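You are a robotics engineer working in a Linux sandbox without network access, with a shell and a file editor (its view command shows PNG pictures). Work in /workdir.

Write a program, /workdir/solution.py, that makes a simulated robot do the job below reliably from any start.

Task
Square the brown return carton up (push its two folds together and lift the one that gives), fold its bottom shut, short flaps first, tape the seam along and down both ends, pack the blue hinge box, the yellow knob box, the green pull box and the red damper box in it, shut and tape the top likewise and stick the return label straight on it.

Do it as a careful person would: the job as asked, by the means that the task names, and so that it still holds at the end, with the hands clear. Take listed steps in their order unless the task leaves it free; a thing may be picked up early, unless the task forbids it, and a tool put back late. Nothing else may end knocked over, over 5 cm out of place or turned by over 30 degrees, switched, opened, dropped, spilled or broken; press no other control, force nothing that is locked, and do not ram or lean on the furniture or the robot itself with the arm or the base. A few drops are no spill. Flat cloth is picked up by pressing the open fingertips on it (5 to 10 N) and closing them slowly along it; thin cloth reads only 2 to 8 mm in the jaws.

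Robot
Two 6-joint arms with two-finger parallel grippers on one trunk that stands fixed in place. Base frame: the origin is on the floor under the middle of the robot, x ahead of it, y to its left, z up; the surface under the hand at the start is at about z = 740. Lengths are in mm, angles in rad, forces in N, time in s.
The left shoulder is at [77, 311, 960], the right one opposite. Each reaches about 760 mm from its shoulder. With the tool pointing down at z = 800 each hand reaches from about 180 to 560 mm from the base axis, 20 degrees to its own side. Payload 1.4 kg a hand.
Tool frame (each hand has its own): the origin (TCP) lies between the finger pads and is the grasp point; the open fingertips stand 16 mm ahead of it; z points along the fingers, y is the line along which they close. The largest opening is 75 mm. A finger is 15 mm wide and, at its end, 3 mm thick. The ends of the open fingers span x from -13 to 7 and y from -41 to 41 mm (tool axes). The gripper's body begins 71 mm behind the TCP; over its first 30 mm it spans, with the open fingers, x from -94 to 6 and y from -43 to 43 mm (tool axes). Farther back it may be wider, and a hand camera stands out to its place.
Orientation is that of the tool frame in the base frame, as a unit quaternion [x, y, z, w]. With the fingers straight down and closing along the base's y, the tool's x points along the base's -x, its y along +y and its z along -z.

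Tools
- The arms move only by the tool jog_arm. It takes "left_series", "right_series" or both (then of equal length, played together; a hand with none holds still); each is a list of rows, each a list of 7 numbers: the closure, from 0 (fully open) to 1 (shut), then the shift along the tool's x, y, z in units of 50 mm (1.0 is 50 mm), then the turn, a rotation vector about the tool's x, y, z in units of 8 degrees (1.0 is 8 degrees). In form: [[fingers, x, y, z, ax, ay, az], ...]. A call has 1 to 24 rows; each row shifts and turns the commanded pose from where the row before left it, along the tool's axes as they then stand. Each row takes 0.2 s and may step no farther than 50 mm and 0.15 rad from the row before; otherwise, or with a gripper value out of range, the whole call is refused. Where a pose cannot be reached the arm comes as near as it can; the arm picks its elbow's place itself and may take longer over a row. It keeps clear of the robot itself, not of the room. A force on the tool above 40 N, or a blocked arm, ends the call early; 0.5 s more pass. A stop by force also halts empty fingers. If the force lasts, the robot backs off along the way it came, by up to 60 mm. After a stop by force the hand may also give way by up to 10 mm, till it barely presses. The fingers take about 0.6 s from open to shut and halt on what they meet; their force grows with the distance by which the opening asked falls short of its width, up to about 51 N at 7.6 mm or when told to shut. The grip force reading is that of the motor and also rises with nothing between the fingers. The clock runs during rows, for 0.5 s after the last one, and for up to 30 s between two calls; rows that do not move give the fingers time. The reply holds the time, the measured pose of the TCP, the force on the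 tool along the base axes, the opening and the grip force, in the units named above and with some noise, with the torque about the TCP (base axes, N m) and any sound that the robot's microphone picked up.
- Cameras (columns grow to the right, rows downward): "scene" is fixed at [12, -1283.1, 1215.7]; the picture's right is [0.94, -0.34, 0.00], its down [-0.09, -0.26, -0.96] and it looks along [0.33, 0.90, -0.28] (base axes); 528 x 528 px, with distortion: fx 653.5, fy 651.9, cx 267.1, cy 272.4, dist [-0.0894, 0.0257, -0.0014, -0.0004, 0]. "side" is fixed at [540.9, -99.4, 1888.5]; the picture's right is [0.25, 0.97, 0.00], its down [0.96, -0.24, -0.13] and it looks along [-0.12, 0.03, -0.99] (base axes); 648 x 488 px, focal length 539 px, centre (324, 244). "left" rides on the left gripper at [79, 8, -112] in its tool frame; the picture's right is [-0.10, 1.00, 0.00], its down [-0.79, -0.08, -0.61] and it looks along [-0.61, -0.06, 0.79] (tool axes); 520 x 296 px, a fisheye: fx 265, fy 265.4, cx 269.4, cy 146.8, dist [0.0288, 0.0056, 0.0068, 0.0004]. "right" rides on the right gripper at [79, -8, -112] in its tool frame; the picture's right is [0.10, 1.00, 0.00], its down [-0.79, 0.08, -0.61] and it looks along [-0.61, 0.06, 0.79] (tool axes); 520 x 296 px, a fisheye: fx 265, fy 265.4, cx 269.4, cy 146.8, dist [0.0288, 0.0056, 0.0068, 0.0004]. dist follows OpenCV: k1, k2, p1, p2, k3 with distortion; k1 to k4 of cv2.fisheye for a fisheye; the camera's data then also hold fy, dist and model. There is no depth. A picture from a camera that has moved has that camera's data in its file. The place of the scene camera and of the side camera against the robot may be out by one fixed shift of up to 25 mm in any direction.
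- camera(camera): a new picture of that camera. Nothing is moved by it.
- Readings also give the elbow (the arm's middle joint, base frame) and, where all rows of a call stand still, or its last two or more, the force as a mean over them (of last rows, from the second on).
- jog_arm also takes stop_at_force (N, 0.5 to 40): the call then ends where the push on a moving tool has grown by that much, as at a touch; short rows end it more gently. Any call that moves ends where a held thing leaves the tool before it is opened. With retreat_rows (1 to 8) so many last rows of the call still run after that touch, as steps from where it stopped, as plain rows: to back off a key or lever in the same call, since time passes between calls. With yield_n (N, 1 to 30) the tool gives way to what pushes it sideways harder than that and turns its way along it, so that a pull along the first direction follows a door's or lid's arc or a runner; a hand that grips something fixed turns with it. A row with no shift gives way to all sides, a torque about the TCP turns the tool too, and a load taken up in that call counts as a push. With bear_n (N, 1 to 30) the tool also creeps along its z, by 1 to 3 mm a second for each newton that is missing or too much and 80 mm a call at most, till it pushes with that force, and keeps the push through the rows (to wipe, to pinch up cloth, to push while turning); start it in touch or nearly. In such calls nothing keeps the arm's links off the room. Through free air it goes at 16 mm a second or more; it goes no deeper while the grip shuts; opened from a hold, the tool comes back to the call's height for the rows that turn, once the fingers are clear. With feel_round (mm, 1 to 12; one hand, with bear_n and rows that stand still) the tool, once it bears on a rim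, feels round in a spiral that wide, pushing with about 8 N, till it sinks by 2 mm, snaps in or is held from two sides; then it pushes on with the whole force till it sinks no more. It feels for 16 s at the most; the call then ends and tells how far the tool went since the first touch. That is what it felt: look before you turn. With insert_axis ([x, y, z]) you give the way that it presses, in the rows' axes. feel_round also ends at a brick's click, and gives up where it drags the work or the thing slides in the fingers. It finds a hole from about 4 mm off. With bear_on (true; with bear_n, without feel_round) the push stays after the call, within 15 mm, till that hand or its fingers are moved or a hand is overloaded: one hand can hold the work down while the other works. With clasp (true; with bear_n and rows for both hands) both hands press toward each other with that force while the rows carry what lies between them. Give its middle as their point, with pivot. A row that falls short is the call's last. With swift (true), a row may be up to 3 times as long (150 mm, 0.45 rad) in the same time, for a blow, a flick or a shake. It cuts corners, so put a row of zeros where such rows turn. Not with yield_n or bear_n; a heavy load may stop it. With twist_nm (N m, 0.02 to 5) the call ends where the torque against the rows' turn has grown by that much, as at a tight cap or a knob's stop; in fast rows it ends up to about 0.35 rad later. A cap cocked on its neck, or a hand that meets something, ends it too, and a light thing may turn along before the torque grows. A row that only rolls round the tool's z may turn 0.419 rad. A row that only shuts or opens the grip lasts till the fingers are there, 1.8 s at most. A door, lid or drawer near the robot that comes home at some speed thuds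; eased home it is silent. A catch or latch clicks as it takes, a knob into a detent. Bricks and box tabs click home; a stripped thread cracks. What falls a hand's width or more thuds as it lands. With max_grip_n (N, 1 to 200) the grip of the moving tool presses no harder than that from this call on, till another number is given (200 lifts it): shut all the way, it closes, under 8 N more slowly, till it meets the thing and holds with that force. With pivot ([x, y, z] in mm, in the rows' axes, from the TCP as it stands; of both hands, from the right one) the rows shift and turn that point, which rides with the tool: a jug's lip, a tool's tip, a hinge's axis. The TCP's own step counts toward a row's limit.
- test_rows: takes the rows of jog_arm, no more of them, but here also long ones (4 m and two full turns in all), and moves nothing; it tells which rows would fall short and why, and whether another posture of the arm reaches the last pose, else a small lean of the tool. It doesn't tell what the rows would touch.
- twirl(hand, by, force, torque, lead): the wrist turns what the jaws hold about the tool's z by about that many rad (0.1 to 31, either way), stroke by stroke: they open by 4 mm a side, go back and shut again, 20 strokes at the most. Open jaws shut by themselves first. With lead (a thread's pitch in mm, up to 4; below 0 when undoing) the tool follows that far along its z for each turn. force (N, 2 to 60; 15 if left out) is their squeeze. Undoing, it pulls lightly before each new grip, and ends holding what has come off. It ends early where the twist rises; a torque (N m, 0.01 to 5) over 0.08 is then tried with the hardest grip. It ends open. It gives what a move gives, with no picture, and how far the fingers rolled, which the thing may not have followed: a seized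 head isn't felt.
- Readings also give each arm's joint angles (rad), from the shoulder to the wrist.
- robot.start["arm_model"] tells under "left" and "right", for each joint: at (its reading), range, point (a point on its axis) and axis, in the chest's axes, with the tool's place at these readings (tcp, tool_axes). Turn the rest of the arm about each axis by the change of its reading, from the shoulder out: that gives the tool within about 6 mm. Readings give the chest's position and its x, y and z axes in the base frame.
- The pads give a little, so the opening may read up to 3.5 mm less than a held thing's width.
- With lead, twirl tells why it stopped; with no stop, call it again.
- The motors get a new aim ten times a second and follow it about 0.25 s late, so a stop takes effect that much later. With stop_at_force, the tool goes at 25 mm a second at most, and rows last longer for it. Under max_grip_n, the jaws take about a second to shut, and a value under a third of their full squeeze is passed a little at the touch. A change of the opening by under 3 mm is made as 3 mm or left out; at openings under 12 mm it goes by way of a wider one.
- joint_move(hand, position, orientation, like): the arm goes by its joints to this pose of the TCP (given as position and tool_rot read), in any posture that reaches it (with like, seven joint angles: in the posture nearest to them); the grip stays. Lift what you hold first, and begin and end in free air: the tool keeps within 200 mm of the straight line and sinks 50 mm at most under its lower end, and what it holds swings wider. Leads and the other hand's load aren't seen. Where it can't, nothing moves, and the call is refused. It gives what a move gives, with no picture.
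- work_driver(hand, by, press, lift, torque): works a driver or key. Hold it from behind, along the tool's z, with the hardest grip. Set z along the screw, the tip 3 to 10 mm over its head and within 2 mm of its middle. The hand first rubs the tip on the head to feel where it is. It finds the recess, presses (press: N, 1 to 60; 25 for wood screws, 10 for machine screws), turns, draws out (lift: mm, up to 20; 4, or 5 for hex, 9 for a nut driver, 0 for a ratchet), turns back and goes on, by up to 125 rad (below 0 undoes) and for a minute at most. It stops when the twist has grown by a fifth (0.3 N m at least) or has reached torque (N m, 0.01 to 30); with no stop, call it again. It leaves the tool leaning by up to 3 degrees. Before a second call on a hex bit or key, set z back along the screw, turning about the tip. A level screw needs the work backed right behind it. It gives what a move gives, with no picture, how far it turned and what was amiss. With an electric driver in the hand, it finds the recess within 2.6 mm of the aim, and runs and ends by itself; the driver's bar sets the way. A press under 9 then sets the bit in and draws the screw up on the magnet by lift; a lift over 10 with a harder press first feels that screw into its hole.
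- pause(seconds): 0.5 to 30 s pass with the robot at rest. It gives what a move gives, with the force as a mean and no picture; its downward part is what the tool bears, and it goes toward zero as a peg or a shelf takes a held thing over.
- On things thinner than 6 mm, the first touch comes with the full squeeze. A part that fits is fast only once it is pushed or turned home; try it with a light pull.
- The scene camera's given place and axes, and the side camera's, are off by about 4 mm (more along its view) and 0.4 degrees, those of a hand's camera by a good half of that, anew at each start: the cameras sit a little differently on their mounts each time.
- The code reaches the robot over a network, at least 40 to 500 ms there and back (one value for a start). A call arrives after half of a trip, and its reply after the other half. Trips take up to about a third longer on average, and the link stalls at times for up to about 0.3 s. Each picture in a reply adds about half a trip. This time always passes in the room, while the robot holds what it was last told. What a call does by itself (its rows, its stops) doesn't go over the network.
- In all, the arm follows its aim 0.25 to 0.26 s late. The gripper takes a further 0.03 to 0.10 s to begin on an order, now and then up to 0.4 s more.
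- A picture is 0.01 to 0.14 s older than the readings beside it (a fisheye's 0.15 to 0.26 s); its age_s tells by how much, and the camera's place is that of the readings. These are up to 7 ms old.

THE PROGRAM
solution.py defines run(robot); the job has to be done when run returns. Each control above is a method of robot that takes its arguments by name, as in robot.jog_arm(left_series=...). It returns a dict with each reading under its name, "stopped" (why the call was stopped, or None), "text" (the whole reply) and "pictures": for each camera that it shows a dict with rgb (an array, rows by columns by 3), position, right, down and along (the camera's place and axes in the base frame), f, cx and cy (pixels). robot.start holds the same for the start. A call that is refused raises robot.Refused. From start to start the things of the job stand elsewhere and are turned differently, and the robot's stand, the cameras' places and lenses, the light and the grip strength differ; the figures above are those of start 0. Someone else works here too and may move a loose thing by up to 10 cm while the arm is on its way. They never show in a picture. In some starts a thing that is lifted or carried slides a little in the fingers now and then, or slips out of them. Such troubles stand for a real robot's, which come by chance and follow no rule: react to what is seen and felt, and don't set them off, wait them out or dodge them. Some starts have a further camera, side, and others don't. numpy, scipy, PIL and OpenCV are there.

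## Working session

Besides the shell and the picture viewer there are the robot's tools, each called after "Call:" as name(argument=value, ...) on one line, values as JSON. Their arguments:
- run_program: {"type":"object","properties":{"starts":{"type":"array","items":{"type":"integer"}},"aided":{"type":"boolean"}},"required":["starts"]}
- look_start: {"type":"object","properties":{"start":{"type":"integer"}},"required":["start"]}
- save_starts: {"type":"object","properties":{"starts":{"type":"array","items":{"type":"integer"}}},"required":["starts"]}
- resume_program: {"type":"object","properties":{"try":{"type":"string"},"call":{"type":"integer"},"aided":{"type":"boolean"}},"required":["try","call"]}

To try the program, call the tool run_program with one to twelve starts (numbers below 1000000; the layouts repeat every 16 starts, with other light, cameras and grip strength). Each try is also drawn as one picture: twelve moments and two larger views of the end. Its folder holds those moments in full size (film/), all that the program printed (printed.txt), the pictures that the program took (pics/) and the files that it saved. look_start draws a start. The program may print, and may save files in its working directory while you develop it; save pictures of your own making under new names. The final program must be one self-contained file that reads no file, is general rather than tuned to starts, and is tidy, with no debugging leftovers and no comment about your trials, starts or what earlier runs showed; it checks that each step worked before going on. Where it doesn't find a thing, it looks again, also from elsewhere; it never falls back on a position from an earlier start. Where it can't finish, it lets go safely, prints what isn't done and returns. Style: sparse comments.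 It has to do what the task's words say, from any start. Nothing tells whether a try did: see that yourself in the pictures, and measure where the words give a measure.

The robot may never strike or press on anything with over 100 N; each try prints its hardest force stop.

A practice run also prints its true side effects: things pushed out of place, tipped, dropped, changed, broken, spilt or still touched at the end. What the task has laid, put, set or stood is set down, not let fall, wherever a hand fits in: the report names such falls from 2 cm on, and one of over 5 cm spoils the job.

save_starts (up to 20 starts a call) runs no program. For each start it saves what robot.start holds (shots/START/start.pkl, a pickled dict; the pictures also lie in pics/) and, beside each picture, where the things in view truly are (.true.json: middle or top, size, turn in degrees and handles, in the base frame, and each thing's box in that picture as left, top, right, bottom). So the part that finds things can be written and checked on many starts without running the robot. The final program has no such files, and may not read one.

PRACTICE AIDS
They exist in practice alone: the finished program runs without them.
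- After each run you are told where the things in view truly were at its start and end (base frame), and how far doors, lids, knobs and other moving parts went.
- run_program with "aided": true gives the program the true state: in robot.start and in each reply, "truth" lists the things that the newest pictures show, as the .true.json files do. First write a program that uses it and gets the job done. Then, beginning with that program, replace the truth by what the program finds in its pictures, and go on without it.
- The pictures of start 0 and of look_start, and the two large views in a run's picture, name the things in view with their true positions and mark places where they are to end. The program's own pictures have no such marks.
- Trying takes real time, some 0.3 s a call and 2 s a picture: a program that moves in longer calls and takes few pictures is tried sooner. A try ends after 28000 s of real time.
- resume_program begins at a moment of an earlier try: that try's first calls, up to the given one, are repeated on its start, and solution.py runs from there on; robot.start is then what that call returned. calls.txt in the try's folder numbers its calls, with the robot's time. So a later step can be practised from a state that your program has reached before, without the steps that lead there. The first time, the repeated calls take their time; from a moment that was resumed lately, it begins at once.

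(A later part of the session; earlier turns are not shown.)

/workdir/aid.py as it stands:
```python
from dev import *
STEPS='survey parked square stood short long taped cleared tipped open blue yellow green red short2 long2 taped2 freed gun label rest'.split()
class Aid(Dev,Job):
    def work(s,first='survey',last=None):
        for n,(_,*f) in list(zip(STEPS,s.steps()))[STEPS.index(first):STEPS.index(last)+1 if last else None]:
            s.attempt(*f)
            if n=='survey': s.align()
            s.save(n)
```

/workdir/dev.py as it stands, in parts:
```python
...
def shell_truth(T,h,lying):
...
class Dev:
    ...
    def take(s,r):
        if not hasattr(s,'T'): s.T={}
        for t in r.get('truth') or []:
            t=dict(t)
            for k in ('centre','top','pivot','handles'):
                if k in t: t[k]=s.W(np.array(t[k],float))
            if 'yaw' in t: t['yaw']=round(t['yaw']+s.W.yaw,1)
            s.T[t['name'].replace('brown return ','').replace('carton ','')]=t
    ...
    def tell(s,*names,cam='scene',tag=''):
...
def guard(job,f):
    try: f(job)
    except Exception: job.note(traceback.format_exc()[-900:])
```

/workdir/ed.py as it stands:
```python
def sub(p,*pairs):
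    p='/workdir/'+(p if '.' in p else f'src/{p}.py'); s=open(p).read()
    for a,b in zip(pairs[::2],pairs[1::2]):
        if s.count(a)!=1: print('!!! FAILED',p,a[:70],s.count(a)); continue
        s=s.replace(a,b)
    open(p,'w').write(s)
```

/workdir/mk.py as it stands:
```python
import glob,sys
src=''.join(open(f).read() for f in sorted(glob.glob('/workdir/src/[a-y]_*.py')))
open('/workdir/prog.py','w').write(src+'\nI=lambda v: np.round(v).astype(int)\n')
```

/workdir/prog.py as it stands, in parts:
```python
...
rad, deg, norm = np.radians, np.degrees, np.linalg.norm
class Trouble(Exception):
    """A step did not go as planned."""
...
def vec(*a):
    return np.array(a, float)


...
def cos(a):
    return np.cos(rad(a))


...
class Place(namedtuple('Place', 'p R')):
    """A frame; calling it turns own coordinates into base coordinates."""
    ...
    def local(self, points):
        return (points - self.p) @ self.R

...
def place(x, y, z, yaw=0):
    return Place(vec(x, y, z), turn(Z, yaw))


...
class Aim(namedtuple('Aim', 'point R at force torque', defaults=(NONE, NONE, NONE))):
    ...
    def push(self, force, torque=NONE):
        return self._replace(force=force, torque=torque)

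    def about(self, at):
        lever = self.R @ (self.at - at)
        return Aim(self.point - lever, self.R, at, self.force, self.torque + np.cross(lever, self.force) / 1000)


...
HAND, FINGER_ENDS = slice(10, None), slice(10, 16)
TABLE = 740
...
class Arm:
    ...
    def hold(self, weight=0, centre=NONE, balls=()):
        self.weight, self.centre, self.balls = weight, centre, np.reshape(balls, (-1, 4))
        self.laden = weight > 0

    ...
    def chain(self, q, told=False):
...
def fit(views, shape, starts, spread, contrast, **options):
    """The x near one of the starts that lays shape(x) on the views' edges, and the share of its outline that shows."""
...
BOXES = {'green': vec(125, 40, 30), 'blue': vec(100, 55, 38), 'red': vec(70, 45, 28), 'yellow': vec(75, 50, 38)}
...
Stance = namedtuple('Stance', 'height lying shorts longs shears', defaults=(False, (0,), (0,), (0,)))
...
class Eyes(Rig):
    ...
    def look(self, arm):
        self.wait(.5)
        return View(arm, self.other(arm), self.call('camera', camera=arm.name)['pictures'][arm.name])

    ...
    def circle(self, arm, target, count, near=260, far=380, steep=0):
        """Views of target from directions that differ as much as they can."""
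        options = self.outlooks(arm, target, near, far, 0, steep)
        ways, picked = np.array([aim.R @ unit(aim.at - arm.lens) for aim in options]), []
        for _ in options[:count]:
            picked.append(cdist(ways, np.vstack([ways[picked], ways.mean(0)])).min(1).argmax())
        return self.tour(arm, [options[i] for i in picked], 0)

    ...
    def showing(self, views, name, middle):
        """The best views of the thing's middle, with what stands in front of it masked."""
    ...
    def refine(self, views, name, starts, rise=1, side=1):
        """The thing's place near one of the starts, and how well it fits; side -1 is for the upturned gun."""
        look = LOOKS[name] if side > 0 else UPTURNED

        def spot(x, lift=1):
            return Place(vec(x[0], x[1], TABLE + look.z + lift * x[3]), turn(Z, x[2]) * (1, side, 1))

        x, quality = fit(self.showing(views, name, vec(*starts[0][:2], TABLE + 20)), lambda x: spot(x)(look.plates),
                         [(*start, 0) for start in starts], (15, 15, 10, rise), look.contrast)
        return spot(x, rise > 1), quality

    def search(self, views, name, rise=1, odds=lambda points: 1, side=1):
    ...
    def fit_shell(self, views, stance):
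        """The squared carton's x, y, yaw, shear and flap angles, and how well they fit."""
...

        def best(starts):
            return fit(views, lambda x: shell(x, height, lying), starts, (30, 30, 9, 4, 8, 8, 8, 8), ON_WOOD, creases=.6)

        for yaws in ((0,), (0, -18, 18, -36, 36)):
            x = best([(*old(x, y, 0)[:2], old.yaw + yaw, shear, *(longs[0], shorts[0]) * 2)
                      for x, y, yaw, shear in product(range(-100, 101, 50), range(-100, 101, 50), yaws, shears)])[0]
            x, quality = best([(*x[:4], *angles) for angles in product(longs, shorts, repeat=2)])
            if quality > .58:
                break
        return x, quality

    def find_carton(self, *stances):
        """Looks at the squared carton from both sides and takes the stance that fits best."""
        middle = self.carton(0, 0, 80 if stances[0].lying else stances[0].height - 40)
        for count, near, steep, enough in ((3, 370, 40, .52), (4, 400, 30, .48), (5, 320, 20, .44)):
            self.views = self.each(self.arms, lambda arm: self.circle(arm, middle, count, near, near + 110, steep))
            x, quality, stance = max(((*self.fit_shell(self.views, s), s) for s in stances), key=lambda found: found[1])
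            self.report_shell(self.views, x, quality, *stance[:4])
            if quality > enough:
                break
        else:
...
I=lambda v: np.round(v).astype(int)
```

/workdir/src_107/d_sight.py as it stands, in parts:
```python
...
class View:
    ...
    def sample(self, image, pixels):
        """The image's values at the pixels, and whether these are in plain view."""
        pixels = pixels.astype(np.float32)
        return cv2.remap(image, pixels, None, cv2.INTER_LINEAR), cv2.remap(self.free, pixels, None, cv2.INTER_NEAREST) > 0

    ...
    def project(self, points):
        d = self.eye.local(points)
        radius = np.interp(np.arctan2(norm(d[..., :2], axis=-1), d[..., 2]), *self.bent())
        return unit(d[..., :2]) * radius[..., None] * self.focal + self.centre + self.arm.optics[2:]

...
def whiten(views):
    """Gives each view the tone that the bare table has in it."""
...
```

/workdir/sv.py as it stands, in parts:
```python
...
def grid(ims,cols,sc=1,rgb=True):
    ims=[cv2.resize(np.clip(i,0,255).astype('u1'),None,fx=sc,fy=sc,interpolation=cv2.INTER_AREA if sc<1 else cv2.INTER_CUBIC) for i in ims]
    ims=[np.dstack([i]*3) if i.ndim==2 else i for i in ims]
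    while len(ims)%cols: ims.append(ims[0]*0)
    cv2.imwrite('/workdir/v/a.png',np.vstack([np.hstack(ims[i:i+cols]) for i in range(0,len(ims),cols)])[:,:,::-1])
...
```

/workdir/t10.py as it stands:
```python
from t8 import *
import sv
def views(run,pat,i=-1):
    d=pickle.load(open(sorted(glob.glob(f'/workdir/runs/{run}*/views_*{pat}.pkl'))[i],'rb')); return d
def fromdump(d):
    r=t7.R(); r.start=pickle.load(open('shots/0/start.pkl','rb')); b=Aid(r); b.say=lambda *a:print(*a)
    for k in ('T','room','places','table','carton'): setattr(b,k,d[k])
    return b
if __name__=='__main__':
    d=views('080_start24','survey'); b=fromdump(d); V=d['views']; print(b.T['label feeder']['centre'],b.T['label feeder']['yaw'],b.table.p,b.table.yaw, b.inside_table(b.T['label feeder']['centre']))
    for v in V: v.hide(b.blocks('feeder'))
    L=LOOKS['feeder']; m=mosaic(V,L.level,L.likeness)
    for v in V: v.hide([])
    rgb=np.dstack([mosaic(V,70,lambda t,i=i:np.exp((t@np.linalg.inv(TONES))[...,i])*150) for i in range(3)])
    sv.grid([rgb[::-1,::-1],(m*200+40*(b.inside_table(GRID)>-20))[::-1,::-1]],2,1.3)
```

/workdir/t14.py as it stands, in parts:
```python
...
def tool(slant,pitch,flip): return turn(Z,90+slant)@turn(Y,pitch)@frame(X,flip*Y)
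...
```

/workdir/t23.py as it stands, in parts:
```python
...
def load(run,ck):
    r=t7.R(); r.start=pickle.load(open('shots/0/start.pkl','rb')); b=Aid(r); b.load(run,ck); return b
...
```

```bash
cd /workdir && sed -n '/^class View/,/^def whiten/p' src/d_sight.py | head -70; cat > t31.py <<'E'
from t10 import *
ims=[]
for pat in ('107_start71/views_0174_carton','107_start60/views_0176_carton','107_start65/views_0112_survey','104_start54/views_*_survey','107_start61/views_0175_carton','104_start56/views_0157_carton'):
    d=pickle.load(open(glob.glob(f'runs/{pat}.pkl')[0],'rb')); j=fromdump(d); V=d['views']; whiten(V)
    t=d['T']['carton']; p=j.refine(V,'carton',[(*t['centre'][:2],t['yaw'])])[0]
    V=j.showing(V,'carton',p(75,0,10)); P=p(np.stack(np.mgrid[-130:280,-145:145,10:11],-1)[:,:,0].astype(float)); S=0;W=0
    for v in V:
        tone,seen=v.sample(v.tone,v.project(P)); S=S+tone[...,0]*seen; W=W+seen
    ims.append(np.repeat(np.clip(np.exp(S/np.maximum(W,1))*200,0,255).T[...,None],3,-1).astype(np.uint8))
sv.grid(ims,3,1)
E
python3 t31.py
```

```text
class View:
    """A hand camera's picture; the arm's calibration tells where it was taken from."""

    def __init__(self, arm, other, picture):
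        self.arm, self.rgb, self.cast = arm, picture['rgb'], NONE
        self.focal, self.centre = vec(picture['f'], picture['fy']), vec(picture['cx'], picture['cy'])
        angles = np.linspace(0, 1.4, 300)
        self.fisheye = angles, angles * (1 + angles[:, None] ** vec(2, 4, 6, 8) @ picture['dist'])
        axes = Rotation.from_matrix(np.c_[picture['right'], picture['down'], picture['along']]).as_matrix()
        self.mount = Place(arm.told.local(picture['position']), arm.told.R.T @ axes)
        chain, tool = arm.chain(arm.q), arm.pose
        self.q, self.slack = arm.q - arm.offset, (tool.p - chain.p, chain.R.T @ tool.R)
        self.locate()
        self.free = self.past_arms = np.ones(self.rgb.shape[:2], np.uint8)
        for body in (arm, other):
            for ball, radius in zip(*body.body(body.q, 1 - body.opening / OPENING)):
                way = norm(ball - self.eye.p)
                if way > radius + 8 and self.eye.local(ball)[2] > .2 * way:
                    cv2.circle(self.free, self.project(ball).astype(int).tolist(),
                               int(1.1 * self.focal[0] * np.arcsin(radius / way)), 0, -1)

    def locate(self):
        p, R = self.arm.chain(self.q + self.arm.offset)[:2]
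        tool = Place(p + self.slack[0], R @ self.slack[1])
        self.eye = Place(tool(self.mount.p + self.arm.mount[:3]), tool.R @ spin(self.arm.mount[3:]) @ self.mount.R)

    def hide(self, blocks):
        self.free = self.past_arms.copy()
        for middle, half in blocks:
            points = middle(RIMS @ solid(-half, half)).reshape(-1, 3)
            points = points[unit(self.eye.local(points))[:, 2] > .2]
            if len(points):
                cv2.fillConvexPoly(self.free, cv2.convexHull(self.project(points).astype(np.int32)), 0)

    @cached_property
    def tone(self):
        """Logarithms of brightness, red over green and green over blue."""
        return (np.log(cv2.GaussianBlur(self.rgb + np.float32(12), (0, 0), .6)) @ TONES).astype(np.float32)

    def sample(self, image, pixels):
        """The image's values at the pixels, and whether these are in plain view."""
        pixels = pixels.astype(np.float32)
        return cv2.remap(image, pixels, None, cv2.INTER_LINEAR), cv2.remap(self.free, pixels, None, cv2.INTER_NEAREST) > 0

    def sees(self, point):
        return self.sample(self.free, self.project(point)[None, None])[1].item()

    def bent(self):
        angles, radii = self.fisheye
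        return angles, radii * (1 + self.arm.optics[0] + self.arm.optics[1] * angles ** 2)

    def project(self, points):
        d = self.eye.local(points)
        radius = np.interp(np.arctan2(norm(d[..., :2], axis=-1), d[..., 2]), *self.bent())
        return unit(d[..., :2]) * radius[..., None] * self.focal + self.centre + self.arm.optics[2:]

    def rays(self, pixels):
        u = (pixels - self.centre - self.arm.optics[2:]) / self.focal
        angle = np.interp(norm(u, axis=-1), *self.bent()[::-1])[..., None]
        return np.concatenate([unit(u) * np.sin(angle), np.cos(angle)], -1) @ self.eye.R.T


def match(views):
    """Features of all views in one list, and pairs of them that look alike."""
    sift, pixels, looks, pairs = cv2.SIFT_create(900, contrastThreshold=.02, enable_precise_upscale=True), [], [], []
    for view in views:
        keys, d = sift.detectAndCompute(cv2.cvtColor(view.rgb, cv2.COLOR_RGB2GRAY), view.free)
        pixels.append(np.reshape([key.pt for key in keys], (-1, 2)))
        looks.append(np.sqrt(d / d.sum(1, keepdims=True)) if len(keys) > 8 else None)
    first = np.cumsum([0] + [len(p) for p in pixels])
```

View /workdir/v/a.png

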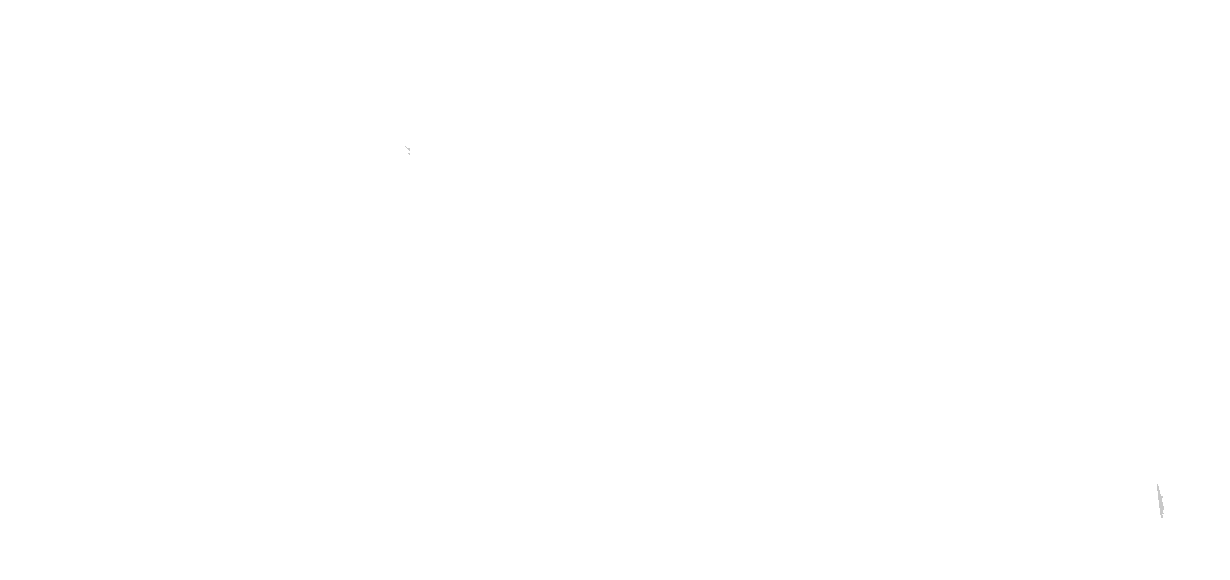

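```bash
cd /workdir && sed -i 's|np.exp(S/np.maximum(W,1))\*200|np.exp(S/np.maximum(W,1)-np.median(S/np.maximum(W,1)))*140|' t31.py && python3 t31.py
```

```text
(no output)
```

View /workdir/v/a.png

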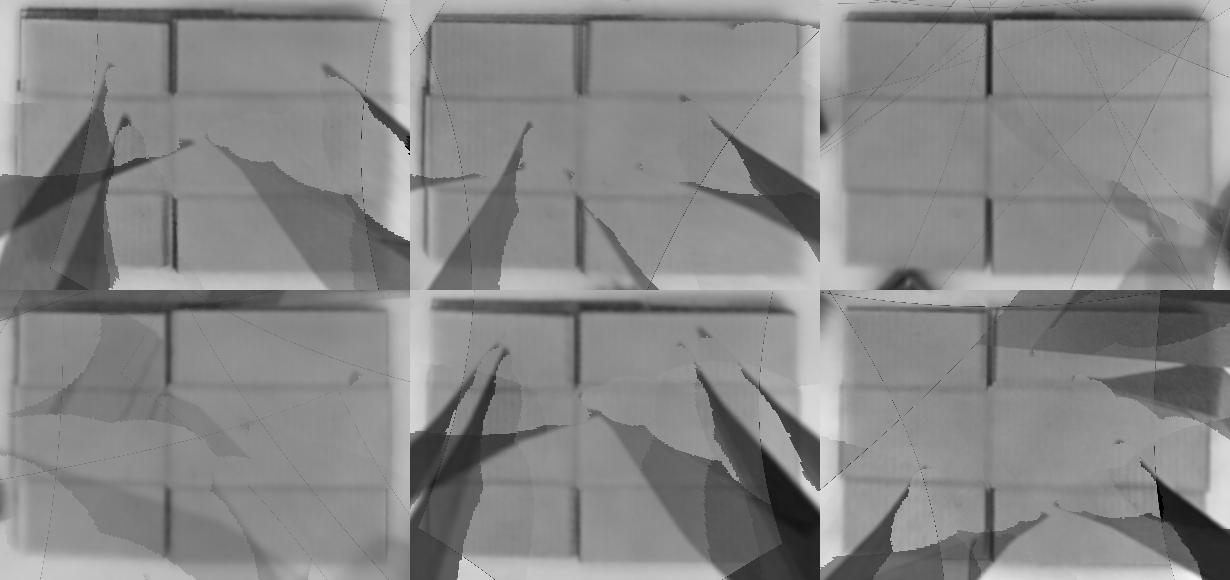

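```bash
cd /workdir && cat > t32.py <<'E'
from t10 import *
d=pickle.load(open('runs/107_start71/views_0174_carton.pkl','rb')); V=d['views']
ims=[]
for v in V:
    im=v.rgb.copy(); m=v.past_arms==0; im[m]=im[m]//2+np.uint8([0,0,110]); ims.append(im)
sv.grid(ims,2,1.2)
E
python3 t32.py
```

```text
(no output)
```

View /workdir/v/a.png

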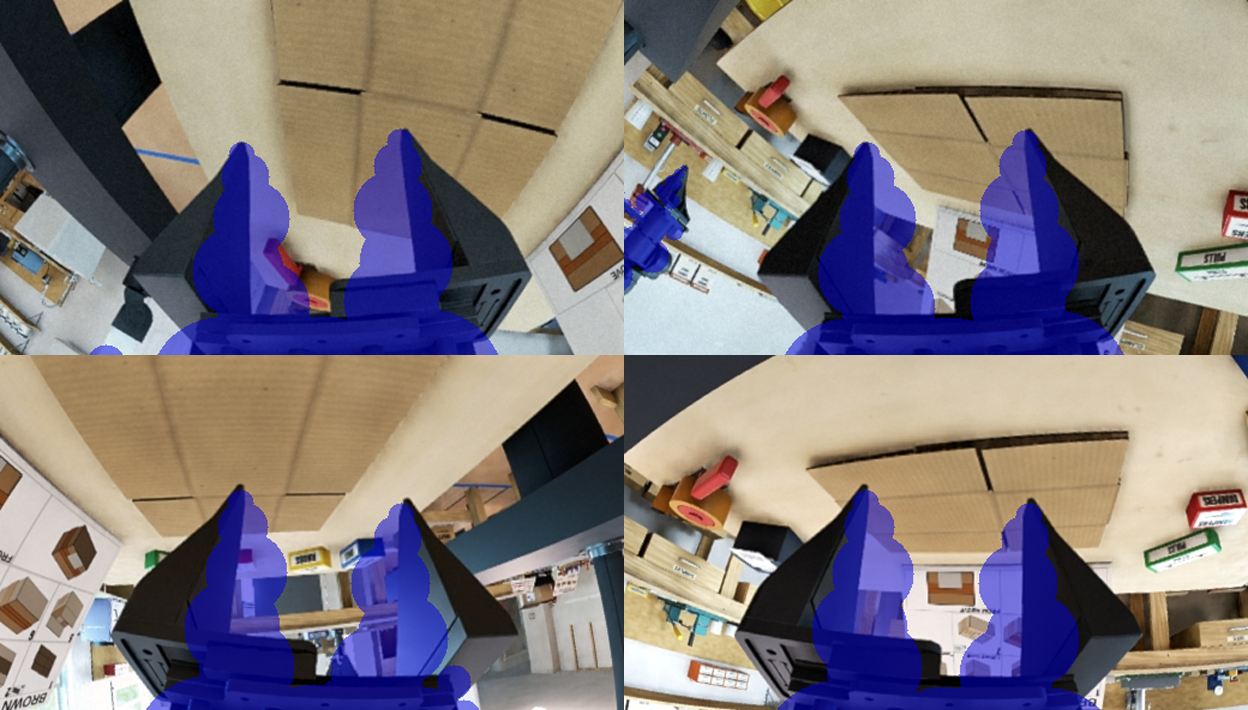

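```bash
cd /workdir && cat > t32.py <<'E'
from t10 import *
ims=[]
for f,ii in (('107_start71/views_0174_carton',(0,2)),('107_start65/views_0112_survey',(3,24))):
  V=pickle.load(open(f'runs/{f}.pkl','rb'))['views']
  for i in ii:
    v=V[i]; gap=37.5*('survey' not in f)
    p,R=v.arm.chain(v.q+v.arm.offset)[:2]; tool=Place(p+v.slack[0],R@v.slack[1])
    m=np.ones_like(v.past_arms)
    for s in (-1,1):
        pts=tool([(x,s*(gap+y),z) for x,y,z in [(9,-3,20),(9,7,20),(-12,-3,20),(9,-3,-75),(9,30,-55),(9,28,-75),(-45,-3,-40),(-45,28,-60)]])
        cv2.fillConvexPoly(m,cv2.convexHull(v.project(pts).astype(np.int32)),0)
    im=v.rgb.copy(); m=m==0; im[m]=im[m]//2+np.uint8([0,0,110]); ims.append(im)
sv.grid(ims,2,1.2)
E
python3 t32.py
```

```text
(no output)
```

View /workdir/v/a.png

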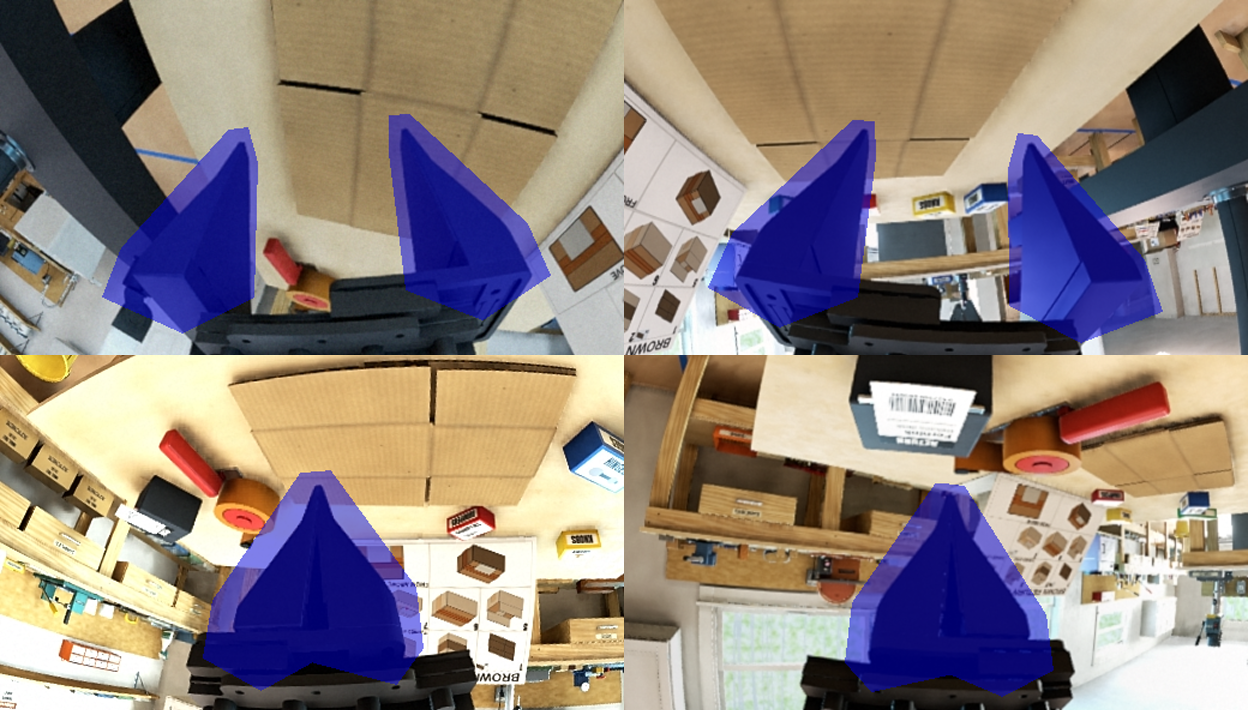

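```bash
cd /workdir && python3 - <<'E'
from ed import sub
sub('d_sight',"""        for body in (arm, other):
            for ball, radius in zip(*body.body(body.q, 1 - body.opening / OPENING)):
                way = norm(ball - self.eye.p)
                if way > radius + 8 and self.eye.local(ball)[2] > .2 * way:
                    cv2.circle(self.free, self.project(ball).astype(int).tolist(),
                               int(1.1 * self.focal[0] * np.arcsin(radius / way)), 0, -1)
""","""        for body in (arm, other):
            balls = zip(*body.body(body.q, 1 - body.opening / OPENING))
            for ball, radius in (pair for i, pair in enumerate(balls) if body is other or i not in FINGERS):
                way = norm(ball - self.eye.p)
                if way > radius + 8 and self.eye.local(ball)[2] > .2 * way:
                    cv2.circle(self.free, self.project(ball).astype(int).tolist(),
                               int(1.1 * self.focal[0] * np.arcsin(radius / way)), 0, -1)
        for part in (RACK, *[(FINGER + arm.opening / 2 * Y) * (1, side, 1) for side in (-1, 1)]):
            cv2.fillConvexPoly(self.free, cv2.convexHull(self.project(tool(part)).astype(np.int32)), 0)
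""")
E
sed -n '1,24p' src/d_sight.py; grep -n "FINGER_ENDS =" src/*.py; sed -n '/^def whiten/,/^def fit/p' src/d_sight.py
```

```text
# ---------------------------------------------------------------- the hand cameras

TONES = vec([1 / 3, 1, 0], [1 / 3, -1, 1], [1 / 3, 0, -1])


class View:
    """A hand camera's picture; the arm's calibration tells where it was taken from."""

    def __init__(self, arm, other, picture):
        self.arm, self.rgb, self.cast = arm, picture['rgb'], NONE
        self.focal, self.centre = vec(picture['f'], picture['fy']), vec(picture['cx'], picture['cy'])
        angles = np.linspace(0, 1.4, 300)
        self.fisheye = angles, angles * (1 + angles[:, None] ** vec(2, 4, 6, 8) @ picture['dist'])
        axes = Rotation.from_matrix(np.c_[picture['right'], picture['down'], picture['along']]).as_matrix()
        self.mount = Place(arm.told.local(picture['position']), arm.told.R.T @ axes)
        chain, tool = arm.chain(arm.q), arm.pose
        self.q, self.slack = arm.q - arm.offset, (tool.p - chain.p, chain.R.T @ tool.R)
        self.locate()
        self.free = self.past_arms = np.ones(self.rgb.shape[:2], np.uint8)
        for body in (arm, other):
            balls = zip(*body.body(body.q, 1 - body.opening / OPENING))
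            for ball, radius in (pair for i, pair in enumerate(balls) if body is other or i not in FINGERS):
src/b_arm.py:11:HAND, FINGER_ENDS = slice(10, None), slice(10, 16)
def whiten(views):
    """Gives each view the tone that the bare table has in it."""
    points = GRID[60:190:3, 100:340:3] + TABLE * Z
    tones = np.ma.masked_invalid([np.where(seen[..., None], tone, np.nan)
                                  for tone, seen in (view.sample(view.tone, view.project(points)) for view in views)])
    tones, casts = tones.reshape(len(views), -1, 3), np.zeros((len(views), 1, 3))
    for _ in range(3):
        common = np.ma.median(tones - casts, 0)
        bare = (common[:, 0] > np.ma.median(common[:, 0])).filled(False)
        casts = np.ma.median((tones - common)[:, bare], 1, keepdims=True).filled(0)
    for view, cast in zip(views, casts[:, 0] + np.ma.median(common[bare], 0).filled(0)):
        view.cast = cast


def spotted(chart, plates, yaws):
    """The likeliest places of the shape on a map: for each, x, y and yaw at all yaws, the best first, and a score."""
    size, scores = int(norm(plates[..., :2], axis=-1).max() / 3) + 14, []
    for yaw in yaws:
        stamp = np.zeros((2 * size + 1,) * 2, np.float32)
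        for corners in CORNERS @ place(0, 0, 0, yaw)(plates):
            cv2.fillConvexPoly(stamp, (corners[:, 1::-1] / 4 + size).round().astype(np.int32), 1)
        scores.append(cv2.filter2D(chart, -1, stamp - cv2.GaussianBlur(stamp, (0, 0), 4), borderType=cv2.BORDER_CONSTANT))
    scores, points = np.reshape(scores, (len(yaws), -1)), GRID.reshape(-1, 3)[:, :2]
    while True:
        near = norm(points - points[scores.max(0).argmax()], axis=1) < 60
        starts = np.c_[points[near][scores[:, near].argmax(1)], yaws]
        yield starts[np.argsort(-scores[:, near].max(1))], max(scores.max(), 1e-6)
        scores[:, near] = -np.inf
```

```bash
cd /workdir && python3 - <<'E'
from ed import sub
sub('d_sight',"""TONES = vec([1 / 3, 1, 0], [1 / 3, -1, 1], [1 / 3, 0, -1])
""","""TONES = vec([1 / 3, 1, 0], [1 / 3, -1, 1], [1 / 3, 0, -1])
FINGER = vec((9, -3, 20), (9, 6, 20), (-12, -3, 20), (9, -3, -75), (9, 29, -55), (9, 27, -78), (-45, -3, -40), (-45, 27, -60))
RACK = vec(*product((-25, 15), (-48, 0, 48), (-72, -105)))
""")
sub('b_arm',"HAND, FINGER_ENDS = slice(10, None), slice(10, 16)","HAND, FINGER_ENDS, FINGERS = slice(10, None), slice(10, 16), range(10, 20)")
sub('g_eyes',"""        x, quality = fit(self.showing(views, name, vec(*starts[0][:2], TABLE + 20)), lambda x: spot(x)(look.plates),
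                         [(*start, 0) for start in starts], (15, 15, 10, rise), look.contrast)
        return spot(x, rise > 1), quality
""","""        def best(starts):
            return fit(views, lambda x: spot(x)(look.plates), [(*start, 0) for start in starts], (15, 15, 10, rise), look.contrast)

        views = self.showing(views, name, vec(*starts[0][:2], TABLE + 20))
        x, quality = best(starts)
        if name == 'carton' and self.slots(views, spot(x), 110) > self.slots(views, spot(x), 40) + .05:
            x, quality = best([(*spot(x)(150, 0, 0)[:2], x[2] + 180)])
        return spot(x, rise > 1), quality

    @staticmethod
    def slots(views, flat, x):
        \"\"\"How dark a line runs there between the flaps; only this tells the flat carton from itself turned about.\"\"\"
        points = flat(np.stack(np.meshgrid(x + vec(-16, -6, -3, 0, 3, 6, 16), np.r_[-115:-55:10, 65:125:10], 9), -1)[:, :, 0])
        depths = [0]
        for view in views:
            tone, seen = view.sample(view.tone, view.project(points))
            light = tone[seen.all(1), :, 0]
            depths += list(light[:, ::6].min(1) - light[:, 1:6].min(1))
        return np.percentile(depths, 70)
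""")
E
python3 mk.py; cat > t33.py <<'E'
from t10 import *
def remask(v,opening,hull=True):
    p,R=v.arm.chain(v.q+v.arm.offset)[:2]; tool=Place(p+v.slack[0],R@v.slack[1]); m=v.past_arms.copy()
    def draw(idx,val,grow=0):
        v.arm.hold()
        for i,(ball,radius) in enumerate(zip(*v.arm.body(v.q+v.arm.offset,1-opening/75))):
            way=norm(ball-v.eye.p)
            if i in idx and way>radius+8 and v.eye.local(ball)[2]>.2*way: cv2.circle(m,v.project(ball).astype(int).tolist(),grow+int(1.1*v.focal[0]*np.arcsin(radius/way)),val,-1)
    draw(range(10,20),1,5); draw(range(20,40),0)
    for part in (RACK, *[(FINGER + opening / 2 * Y) * (1, side, 1) for side in (-1, 1)]):
        cv2.fillConvexPoly(m, cv2.convexHull(v.project(tool(part)).astype(np.int32)), 0)
    v.past_arms=v.free=m
if __name__=='__main__':
  ims=[]
  for f,ii in (('107_start71/views_0174_carton',(0,2)),('107_start65/views_0523_red_hover',(0,)),('107_start65/views_0112_survey',(3,))):
    V=pickle.load(open(f'runs/{f}.pkl','rb'))['views']
    for i in ii:
        v=V[i]; remask(v,0 if 'survey' in f else 69 if 'red' in f else 75)
        im=v.rgb.copy(); m=v.past_arms==0; im[m]=im[m]//2+np.uint8([0,0,110]); ims.append(im)
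  sv.grid(ims,2,1.2)
E
python3 t33.py
```

```text
(no output)
```

View /workdir/v/a.png

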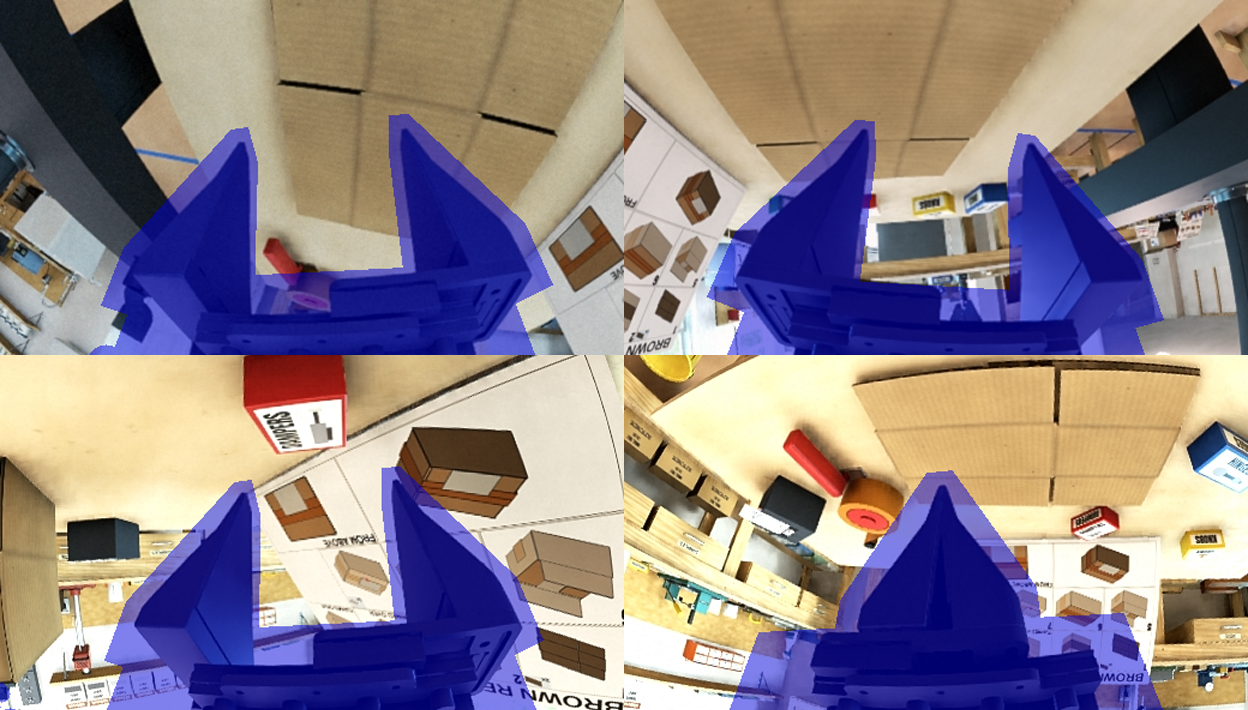

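```bash
cd /workdir && sed -i 's/RACK = vec(\*product((-25, 15), (-48, 0, 48), (-72, -105)))/RACK = vec(*product((-25, 14), (-42, 0, 42), (-72, -105)))/' src/d_sight.py && python3 mk.py && cat > t34.py <<'E'
from t33 import *
import sys
for f in sorted(glob.glob(f'runs/{sys.argv[1]}*/views_*_carton*.pkl')+glob.glob(f'runs/{sys.argv[1]}*/views_*_survey.pkl')):
    if ('start50' in f and int(f.split('_')[2])>180) or ('start71' in f and int(f.split('_')[2])>230): continue
    d=pickle.load(open(f,'rb')); j=fromdump(d); V=d['views']
    for v in V: remask(v,0 if 'survey' in f or ('hover' in f and v.arm.name=='left') else 75)
    t=d['T']['carton']; p=d['places']['carton'] if 'survey' in f else place(*t['centre'][:2],0,t['yaw']); fl=p(150,0,0)
    a,q=j.refine(V,'carton',[(*p.p[:2],p.yaw)]); b,q2=j.refine(V,'carton',[(*fl[:2],p.yaw+180)]); W=j.showing(V,'carton',a(0,0,20))
    print(f.split('/')[1][9:],f.split('_')[-1][0],*I(a.local(p.p)[:2]),f'q{q*100:.0f} s{j.slots(W,a,40)*100:.0f}/{j.slots(W,a,110)*100:.0f}','' if cos(b.yaw-p.yaw)>0 else 'FLIP',end='|')
E
export OMP_NUM_THREADS=1; (timeout 560 python3 t34.py 104 > v/o1 2>&1 &  timeout 560 python3 t34.py 107 > v/o2 2>&1; wait); cat v/o1 v/o2
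```

```text
48 s 0 0 q61 s163/1 |48 c 3 1 q61 s158/2 |48 c 1 0 q73 s160/2 |48 c -3 2 q69 s27/0 |48 h -3 0 q82 s106/1 |49 s 0 0 q53 s73/0 |49 c 3 -1 q61 s35/1 |49 c -1 0 q62 s104/0 |49 h 5 -1 q71 s75/1 |50 s 0 0 q57 s128/1 |50 c -4 0 q58 s29/0 |50 c -3 0 q60 s48/1 |51 s 0 0 q59 s89/0 |51 c 1 1 q57 s145/1 |51 c 1 1 q65 s110/1 |51 h 5 0 q69 s68/0 |52 s 0 0 q52 s89/0 |52 c 0 -1 q55 s140/2 |52 c -2 1 q60 s106/1 |52 h 5 0 q75 s59/-0 |53 s 0 0 q62 s123/1 |53 c -2 0 q69 s153/1 |53 h 3 0 q73 s161/0 |54 s 0 0 q57 s59/1 |54 c 0 -1 q56 s123/2 |54 c -2 0 q59 s134/1 |54 h 3 -2 q74 s94/0 |55 s 0 0 q57 s119/1 |55 c -5 1 q60 s120/1 |55 c -1 -1 q59 s168/1 |55 h 4 -1 q72 s71/1 |56 s 0 0 q51 s127/1 |56 c -2 0 q50 s143/1 |56 c 3 1 q64 s132/1 FLIP|56 h -3 -2 q78 s138/1 |57 s 1 0 q59 s107/1 |57 c 2 1 q59 s137/1 |57 c 2 0 q71 s165/1 |57 c 2 0 q66 s159/1 |57 c 0 0 q68 s104/1 |57 c -3 1 q70 s88/1 |57 h 0 0 q76 s103/1 |58 s 0 0 q56 s115/1 |58 c -4 -1 q64 s97/1 |58 c -3 -1 q66 s110/-0 |58 h -3 -3 q78 s125/0 |59 s 1 0 q55 s102/1 |59 c -2 1 q53 s67/1 |59 c 1 -1 q68 s109/1 |59 h 0 -1 q76 s79/1 |60 s 0 0 q53 s122/1 |60 c -1 -1 q45 s146/1 |60 c 3 0 q49 s120/1 |60 h 5 -3 q68 s67/1 |61 s 0 0 q49 s88/1 |61 c 0 1 q51 s80/1 |61 c 1 1 q63 s104/0 |61 h -3 -2 q71 s101/0 |62 s 0 0 q55 s104/1 |62 c -1 -1 q50 s101/0 |62 h -3 -2 q75 s95/1 |63 s -1 0 q62 s108/2 |63 c -2 1 q67 s83/2 |63 c -3 0 q64 s124/1 |63 h 3 -2 q79 s99/1 |64 s 0 0 q57 s123/0 |64 c 3 2 q58 s160/1 |64 c -3 0 q56 s96/0 |64 c 5 1 q69 s34/0 |64 h 4 1 q74 s104/1 |65 s 0 0 q60 s146/1 |65 c 5 0 q65 s139/1 |65 c -1 -2 q59 s144/1 |65 h 3 -2 q80 s136/1 |66 s 0 0 q58 s127/1 |66 c -3 1 q63 s104/1 |66 c 1 -1 q60 s151/1 |66 h -3 -2 q74 s113/1 |67 s 0 0 q60 s114/1 |67 c -1 0 q59 s133/1 |67 c -2 -2 q69 s96/0 |67 h 5 -2 q78 s55/0 |68 s 0 0 q52 s111/1 |68 c 1 -1 q58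 s129/1 |68 c -2 0 q61 s135/1 |68 h 5 -1 q75 s74/1 |69 s 0 0 q58 s109/1 |69 c -3 1 q61 s100/1 |69 h 3 -1 q75 s81/-0 |70 s 0 0 q60 s108/1 |70 c -1 -2 q53 s118/2 |70 c -2 0 q68 s83/1 |70 h -2 -2 q74 s98/1 |71 s 0 0 q55 s139/1 |71 c -6 1 q63 s78/1 |71 c 0 -1 q37 s185/1 |71 c -1 -1 q64 s133/1 |71 c -3 -1 q64 s105/1 |71 h 3 -2 q71 s76/0 |
```

```bash
cd /workdir && python3 - <<'E'
from ed import sub
sub('g_eyes',"x + vec(-16, -6, -3, 0, 3, 6, 16), np.r_[-115:-55:10, 65:125:10], 9)","x + np.r_[-24, -14:15:2, 24], np.r_[-115:-55:10, 65:125:10], 9)",
"light[:, ::6].min(1) - light[:, 1:6].min(1)","light[:, [0, -1]].min(1) - light.min(1)","self.slots(views, spot(x), 40) + .05","self.slots(views, spot(x), 40) + .1")
E
python3 mk.py; cat > t35.py <<'E'
from t33 import *
import sys,copy
R={}
for f in sorted(sum([glob.glob(f'runs/107_start{s}/views_*.pkl') for s in sys.argv[1:]],[])):
    kind=f.split('/')[-1][11:-4]; n=kind.split('_')[0]
    if n in('survey','label','feeder'): continue
    d=pickle.load(open(f,'rb')); j=fromdump(d); V=d['views']; out=[]
    for new in (0,1):
        if new:
            for v in V: remask(v,75 if 'hover' not in kind else min(BOXES[n][1]+24,75) if n in BOXES else 60 if n=='gun' else 75*(v.arm.name=='right'))
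        if n in('rim','lying'):
            st=Stance(d['height'],n=='lying',d['shorts'],d['longs']); j.carton=place(*d['x'][:2],TABLE,d['x'][2]); x,q=j.fit_shell(V,st); e=x-shell_truth(d['T'],st.height,st.lying)
            out.append((q*100,norm(e[:2]),abs(e[2]),np.abs(e[4::2]).max()))
        else:
            t=d['T'][NAME[n]]; a,q=j.refine(V,n,[(*t['centre'][:2],t['yaw'])] if n!='carton' else [(*place(*t['centre'][:2],0,t['yaw'])(150,0,0)[:2],t['yaw']+180)]); e=j.err(n,a); out.append((q*100,norm(e[:2]),abs(e[2]),0))
    R.setdefault(('box' if n in BOXES else n)+kind[len(n):],[]).append(out)
for k,v in R.items(): v=np.array(v); print(k,len(v),'mean',v.mean(0)[0],v.mean(0)[1],'min q',I(v[...,0].min(0)),'max',I(v.max(0)[0,1:]),I(v.max(0)[1,1:]))
E
export OMP_NUM_THREADS=1; (timeout 570 python3 t35.py 60 63 66 > v/o1 2>&1 &  timeout 570 python3 t35.py 61 65 69 > v/o2 2>&1; wait); cat v/o1 v/o2
```

```text
gun 19 mean [81.5  1.4  0.1  0. ] [82.2  1.3  0.1  0. ] min q [69 68] max [3 1 0] [3 1 0]
gun_hover 19 mean [80.9  1.9  0.2  0. ] [81.1  1.9  0.2  0. ] min q [69 70] max [7 1 0] [6 1 0]
carton 6 mean [55.2  2.   0.3  0. ] [57.8  2.1  0.3  0. ] min q [47 40] max [3 1 0] [3 1 0]
carton_hover 3 mean [71.8  4.9  0.   0. ] [73.5  4.3  0.3  0. ] min q [67 67] max [6 0 0] [6 1 0]
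lying 6 mean [65.3  1.4  0.3  2. ] [64.3  1.4  0.3  2.1] min q [58 55] max [2 1 3] [2 1 4]
rim 55 mean [70.8  1.4  0.3  2.8] [71.5  1.3  0.3  2.9] min q [52 53] max [ 4  1 13] [ 4  1 12]
box 32 mean [72.9  1.7  0.3  0. ] [73.   1.7  0.3  0. ] min q [64 64] max [3 2 0] [3 2 0]
box_hover 17 mean [87.8  1.7  0.2  0. ] [87.8  1.8  0.2  0. ] min q [63 63] max [4 1 0] [4 1 0]
gun 13 mean [80.9  1.8  0.2  0. ] [81.5  1.8  0.2  0. ] min q [73 74] max [3 1 0] [3 1 0]
gun_hover 13 mean [80.2  1.9  0.2  0. ] [80.   1.9  0.2  0. ] min q [69 68] max [4 1 0] [4 1 0]
carton 5 mean [55.5  2.2  0.2  0. ] [61.7  3.2  0.2  0. ] min q [46 53] max [3 1 0] [5 1 0]
carton_hover 3 mean [73.8  5.3  0.3  0. ] [76.5  3.3  0.3  0. ] min q [67 71] max [7 1 0] [4 1 0]
lying 6 mean [63.8  1.5  0.3  2.3] [62.8  1.5  0.3  2.4] min q [59 58] max [3 1 5] [3 1 5]
rim 57 mean [72.5  1.4  0.4  4.1] [73.3  1.2  0.4  4.1] min q [55 56] max [ 3  1 14] [ 3  1 15]
box 30 mean [73.1  1.7  0.4  0. ] [73.3  1.7  0.4  0. ] min q [62 62] max [3 2 0] [3 2 0]
box_hover 15 mean [92.1  2.2  0.2  0. ] [92.1  2.2  0.2  0. ] min q [85 85] max [4 1 0] [4 1 0]
```

```bash
cd /workdir && cat > solution.py <<'E'
import sys; sys.path.insert(0,'/workdir')
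from aid import *
class T(Aid):
    cuts=[45,100]
    def lift_wall(s,flat,angles,force):
        if s.cuts and angles[-1]>s.cuts[0]:
            c=s.cuts.pop(0); super().lift_wall(flat,[a for a in angles if a<=c],force); s.tell()
            s.go(s.right,s.right.aim.push(NONE).by(45*flat.R[:,0]),step=12); raise Trouble('test')
        super().lift_wall(flat,angles,force)
    def find_carton(s,*a): super().find_carton(*a); s.tell()
def main(b): b.load('107_start71','parked'); b.take(b.robot.start); b.work('square','stood')
def run(robot): guard(T(robot),main)
E
```

```text
(no output)
```

Call:
resume_program(try="107_start71", call=140, aided=true)

```text
start 71: the program ran to its end; ended at 873 s after 249 calls; force stops 0; side effects: none; picture: runs/113_start71/film.png
truly, at the start (base frame, mm): brown return carton middle [379.0, 83.0, 742.0], turned -79.0 degrees; blue hinge box middle [249.0, 327.0, 759.0], turned -96.0 degrees; brown return carton inside top [335.0, 74.0, 818.0], turned -79.0 degrees; yellow knob box middle [352.0, 354.0, 759.0], turned -150.0 degrees; green pull box middle [617.0, 332.0, 755.0], turned 133.0 degrees; red damper box middle [488.0, 337.0, 754.0], turned -85.0 degrees; return label middle [504.0, -416.0, 815.0], turned -109.0 degrees; brown return carton back bottom flap middle [320.0, -81.0, 751.0], turned to 0.0 degrees (shut 90.0, open 0.0); brown return carton front bottom flap middle [291.0, 66.0, 742.0], turned to 0.0 degrees (shut 90.0, open 0.0); brown return carton left bottom flap middle [288.0, 101.0, 748.0], turned to 0.0 degrees (shut 90.0, open 0.0); brown return carton back wall middle [408.0, -64.0, 751.0], turned to 178.0 degrees (shut 90.0, open 0.0); brown return carton left wall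 middle [372.0, 117.0, 748.0], turned to 2.0 degrees (shut 90.0, open 0.0); brown return carton back top flap middle [495.0, -47.0, 751.0], turned to 0.0 degrees (shut 90.0, open 0.0); brown return carton front top flap middle [466.0, 100.0, 742.0], turned to 0.0 degrees (shut 90.0, open 0.0); brown return carton left top flap middle [455.0, 134.0, 748.0], turned to 0.0 degrees (shut 90.0, open 0.0); red tape gun middle [501.0, -260.0, 769.0], turned 6.0 degrees
truly, at the end (base frame, mm): brown return carton middle [367.0, -90.0, 866.0], turned -85.0 degrees; blue hinge box middle [249.0, 327.0, 759.0], turned -96.0 degrees; brown return carton inside top [444.0, -84.0, 911.0], turned -85.0 degrees; yellow knob box middle [352.0, 354.0, 759.0], turned -150.0 degrees; green pull box middle [617.0, 332.0, 755.0], turned 133.0 degrees; red damper box middle [488.0, 337.0, 754.0], turned -85.0 degrees; return label middle [504.0, -416.0, 815.0], turned -109.0 degrees; brown return carton right bottom flap middle [453.0, -195.0, 951.0], turned to 1.4 degrees (shut 90.0, open 0.0); brown return carton front bottom flap middle [368.0, -90.0, 955.0], turned to 0.4 degrees (shut 90.0, open 0.0); brown return carton right wall middle [453.0, -196.0, 866.0], turned to 89.0 degrees (shut 90.0, open 0.0); brown return carton back bottom flap middle [520.0, -80.0, 955.0], turned to 0.8 degrees (shut 90.0, open 0.0); brown return carton left bottom flap middle [435.0, 27.0, 951.0], turned to 0.1 degrees (shut 90.0, open 0.0); brown return carton back wall middle [521.0, -80.0, 866.0], turned to 91.0 degrees (shut 90.0, open 0.0); brown return carton right top flap middle [453.0, -196.0, 782.0], turned to 0.3 degrees (shut 90.0, open 0.0); brown return carton front top flap middle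 [368.0, -90.0, 778.0], turned to 1.4 degrees (shut 90.0, open 0.0); brown return carton left wall middle [435.0, 27.0, 866.0], turned to 89.0 degrees (shut 90.0, open 0.0)
truly, parts that move: brown return carton back bottom flap turns from 90 (shut) to 0 (open) degrees: 0 at the start, -10.9 to 0.8 on the way, 0.8 at the end; brown return carton front bottom flap turns from 90 (shut) to 0 (open) degrees: 0 at the start, -0.7 to 0.4 on the way, 0.4 at the end; brown return carton left bottom flap turns from 90 (shut) to 0 (open) degrees: 0 at the start, 0 to 0.1 on the way, 0.1 at the end; brown return carton back wall turns from 90 (shut) to 0 (open) degrees: 178 at the start, 46.1 to 178 on the way, 91 at the end; brown return carton left wall turns from 90 (shut) to 0 (open) degrees: 2 at the start, 2 to 133.9 on the way, 89 at the end; brown return carton back top flap turns from 90 (shut) to 0 (open) degrees: 0 at the start, 0 to 0 on the way, -0 at the end; brown return carton front top flap turns from 90 (shut) to 0 (open) degrees: 0 at the start, 0 to 1.4 on the way, 1.4 at the end; brown return carton left top flap turns from 90 (shut) to 0 (open) degrees: 0 at the start, 0 to 0 on the way, -0 at the end
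```

```bash
cd /workdir; ./lg 113 - x | grep -v " pin [0-9]* -\?0\.[0-9]" | head -70
```

```text
== 113_start71
154 found carton [365 79 -79] err [1 -5 0] q64
159 drag [380 6 -79] [455 10 -90] -150 0 0
159 dragged l [465 159 748] miss [-10 1 1] [0 2 0] F [-3 1 3] o 0
159 dragged r [463 -139 751] miss [-8 -1 -2] [-1 2 0] F [-5 0 4] o 0
174 found carton [468 84 -92] err [2 -4 -1] q60
180 found carton hover [469 91 -92] err [2 3 0] q72
187 pin free 3.5868143128955126
188 ledge 3.0580958975018575
194 floor 0.8288019016297312 1.0417257654612513
194 under r [359 -163 742] miss [-1 0 0] [0 0 0] F [0 0 0] o 75
198 carton [472 86 742] yaw -94 tilt 0 | lw 40 rb 3 rw 40
199 TROUBLE test ['<lambda>', 'handle', 'square', 'lift_wall']
224 shell [479 8 -5 -79 4 3 3 2] err [1 1 0 -5 4 3 3 2] q55
225 carton [484 80 742] yaw -95 tilt 0 | lw 11 rb 1 rw 11
225 AGAIN test
245 shell [479 9 -5 -79 2 4 3 2] err [1 2 0 -4 2 4 3 2] q55
246 carton [484 80 742] yaw -95 tilt 0 | lw 11 rb 1 rw 11
255 pin free 6.87680734014134
256 ledge 2.649259604017857
262 floor 0.5817756032802208 2.0115669195837427
262 under r [365 -159 743] miss [-2 0 -1] [0 0 0] F [-2 0 1] o 75
263 pin 6.372817347048368 0.0
264 pin 26.372817347048368 0.1
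265 pin 46.37281734704837 0.1
266 pin 66.37281734704837 0.1
267 pin 86.37281734704837 0.1
268 carton [484 80 742] yaw -95 tilt 0 | lw 94 rb 5 rw 11
269 TROUBLE test ['<lambda>', 'handle', 'square', 'lift_wall']
294 shell [482 64 -10 -53 2 3 1 0] err [0 1 0 -1 2 3 1 0] q58
295 carton [493 122 742] yaw -100 tilt 0 | lw 36 rb 1 rw 36
295 AGAIN test
315 shell [482 65 -10 -53 -1 2 6 0] err [0 2 0 -1 -1 2 6 0] q58
316 carton [493 122 742] yaw -100 tilt 0 | lw 36 rb 1 rw 36
324 pin free 10.906484781051063
325 ledge 2.673284936892287
328 pin 31.53139479168209 -0.0
329 pin 51.53139479168209 -0.0
330 pin 71.53139479168209 -0.0
331 pin 91.53139479168209 -0.0
335 carton [491 124 742] yaw -101 tilt 0 | lw 134 rb 3 rw 134
358 shell [515 127 -15 0 2 2 -2 2] err [0 0 0 0 2 2 -2 2] q66
359 carton [515 127 742] yaw -106 tilt 0 | ft 1 lw 90 rb 2 rw 90
360 CHECKPOINT square
363 pinched r [417 132 910] miss [-1 1 -3] [0 1 0] F [0 0 -1] o 3
387 shell [433 -83 5 -2 3 2 1 3] err [3 0 0 0 3 2 0 2] q74
388 carton [353 -88 866] yaw -85 tilt 90 | ft 1 lw 89 rb 1 rw 89
389 CHECKPOINT stood
```

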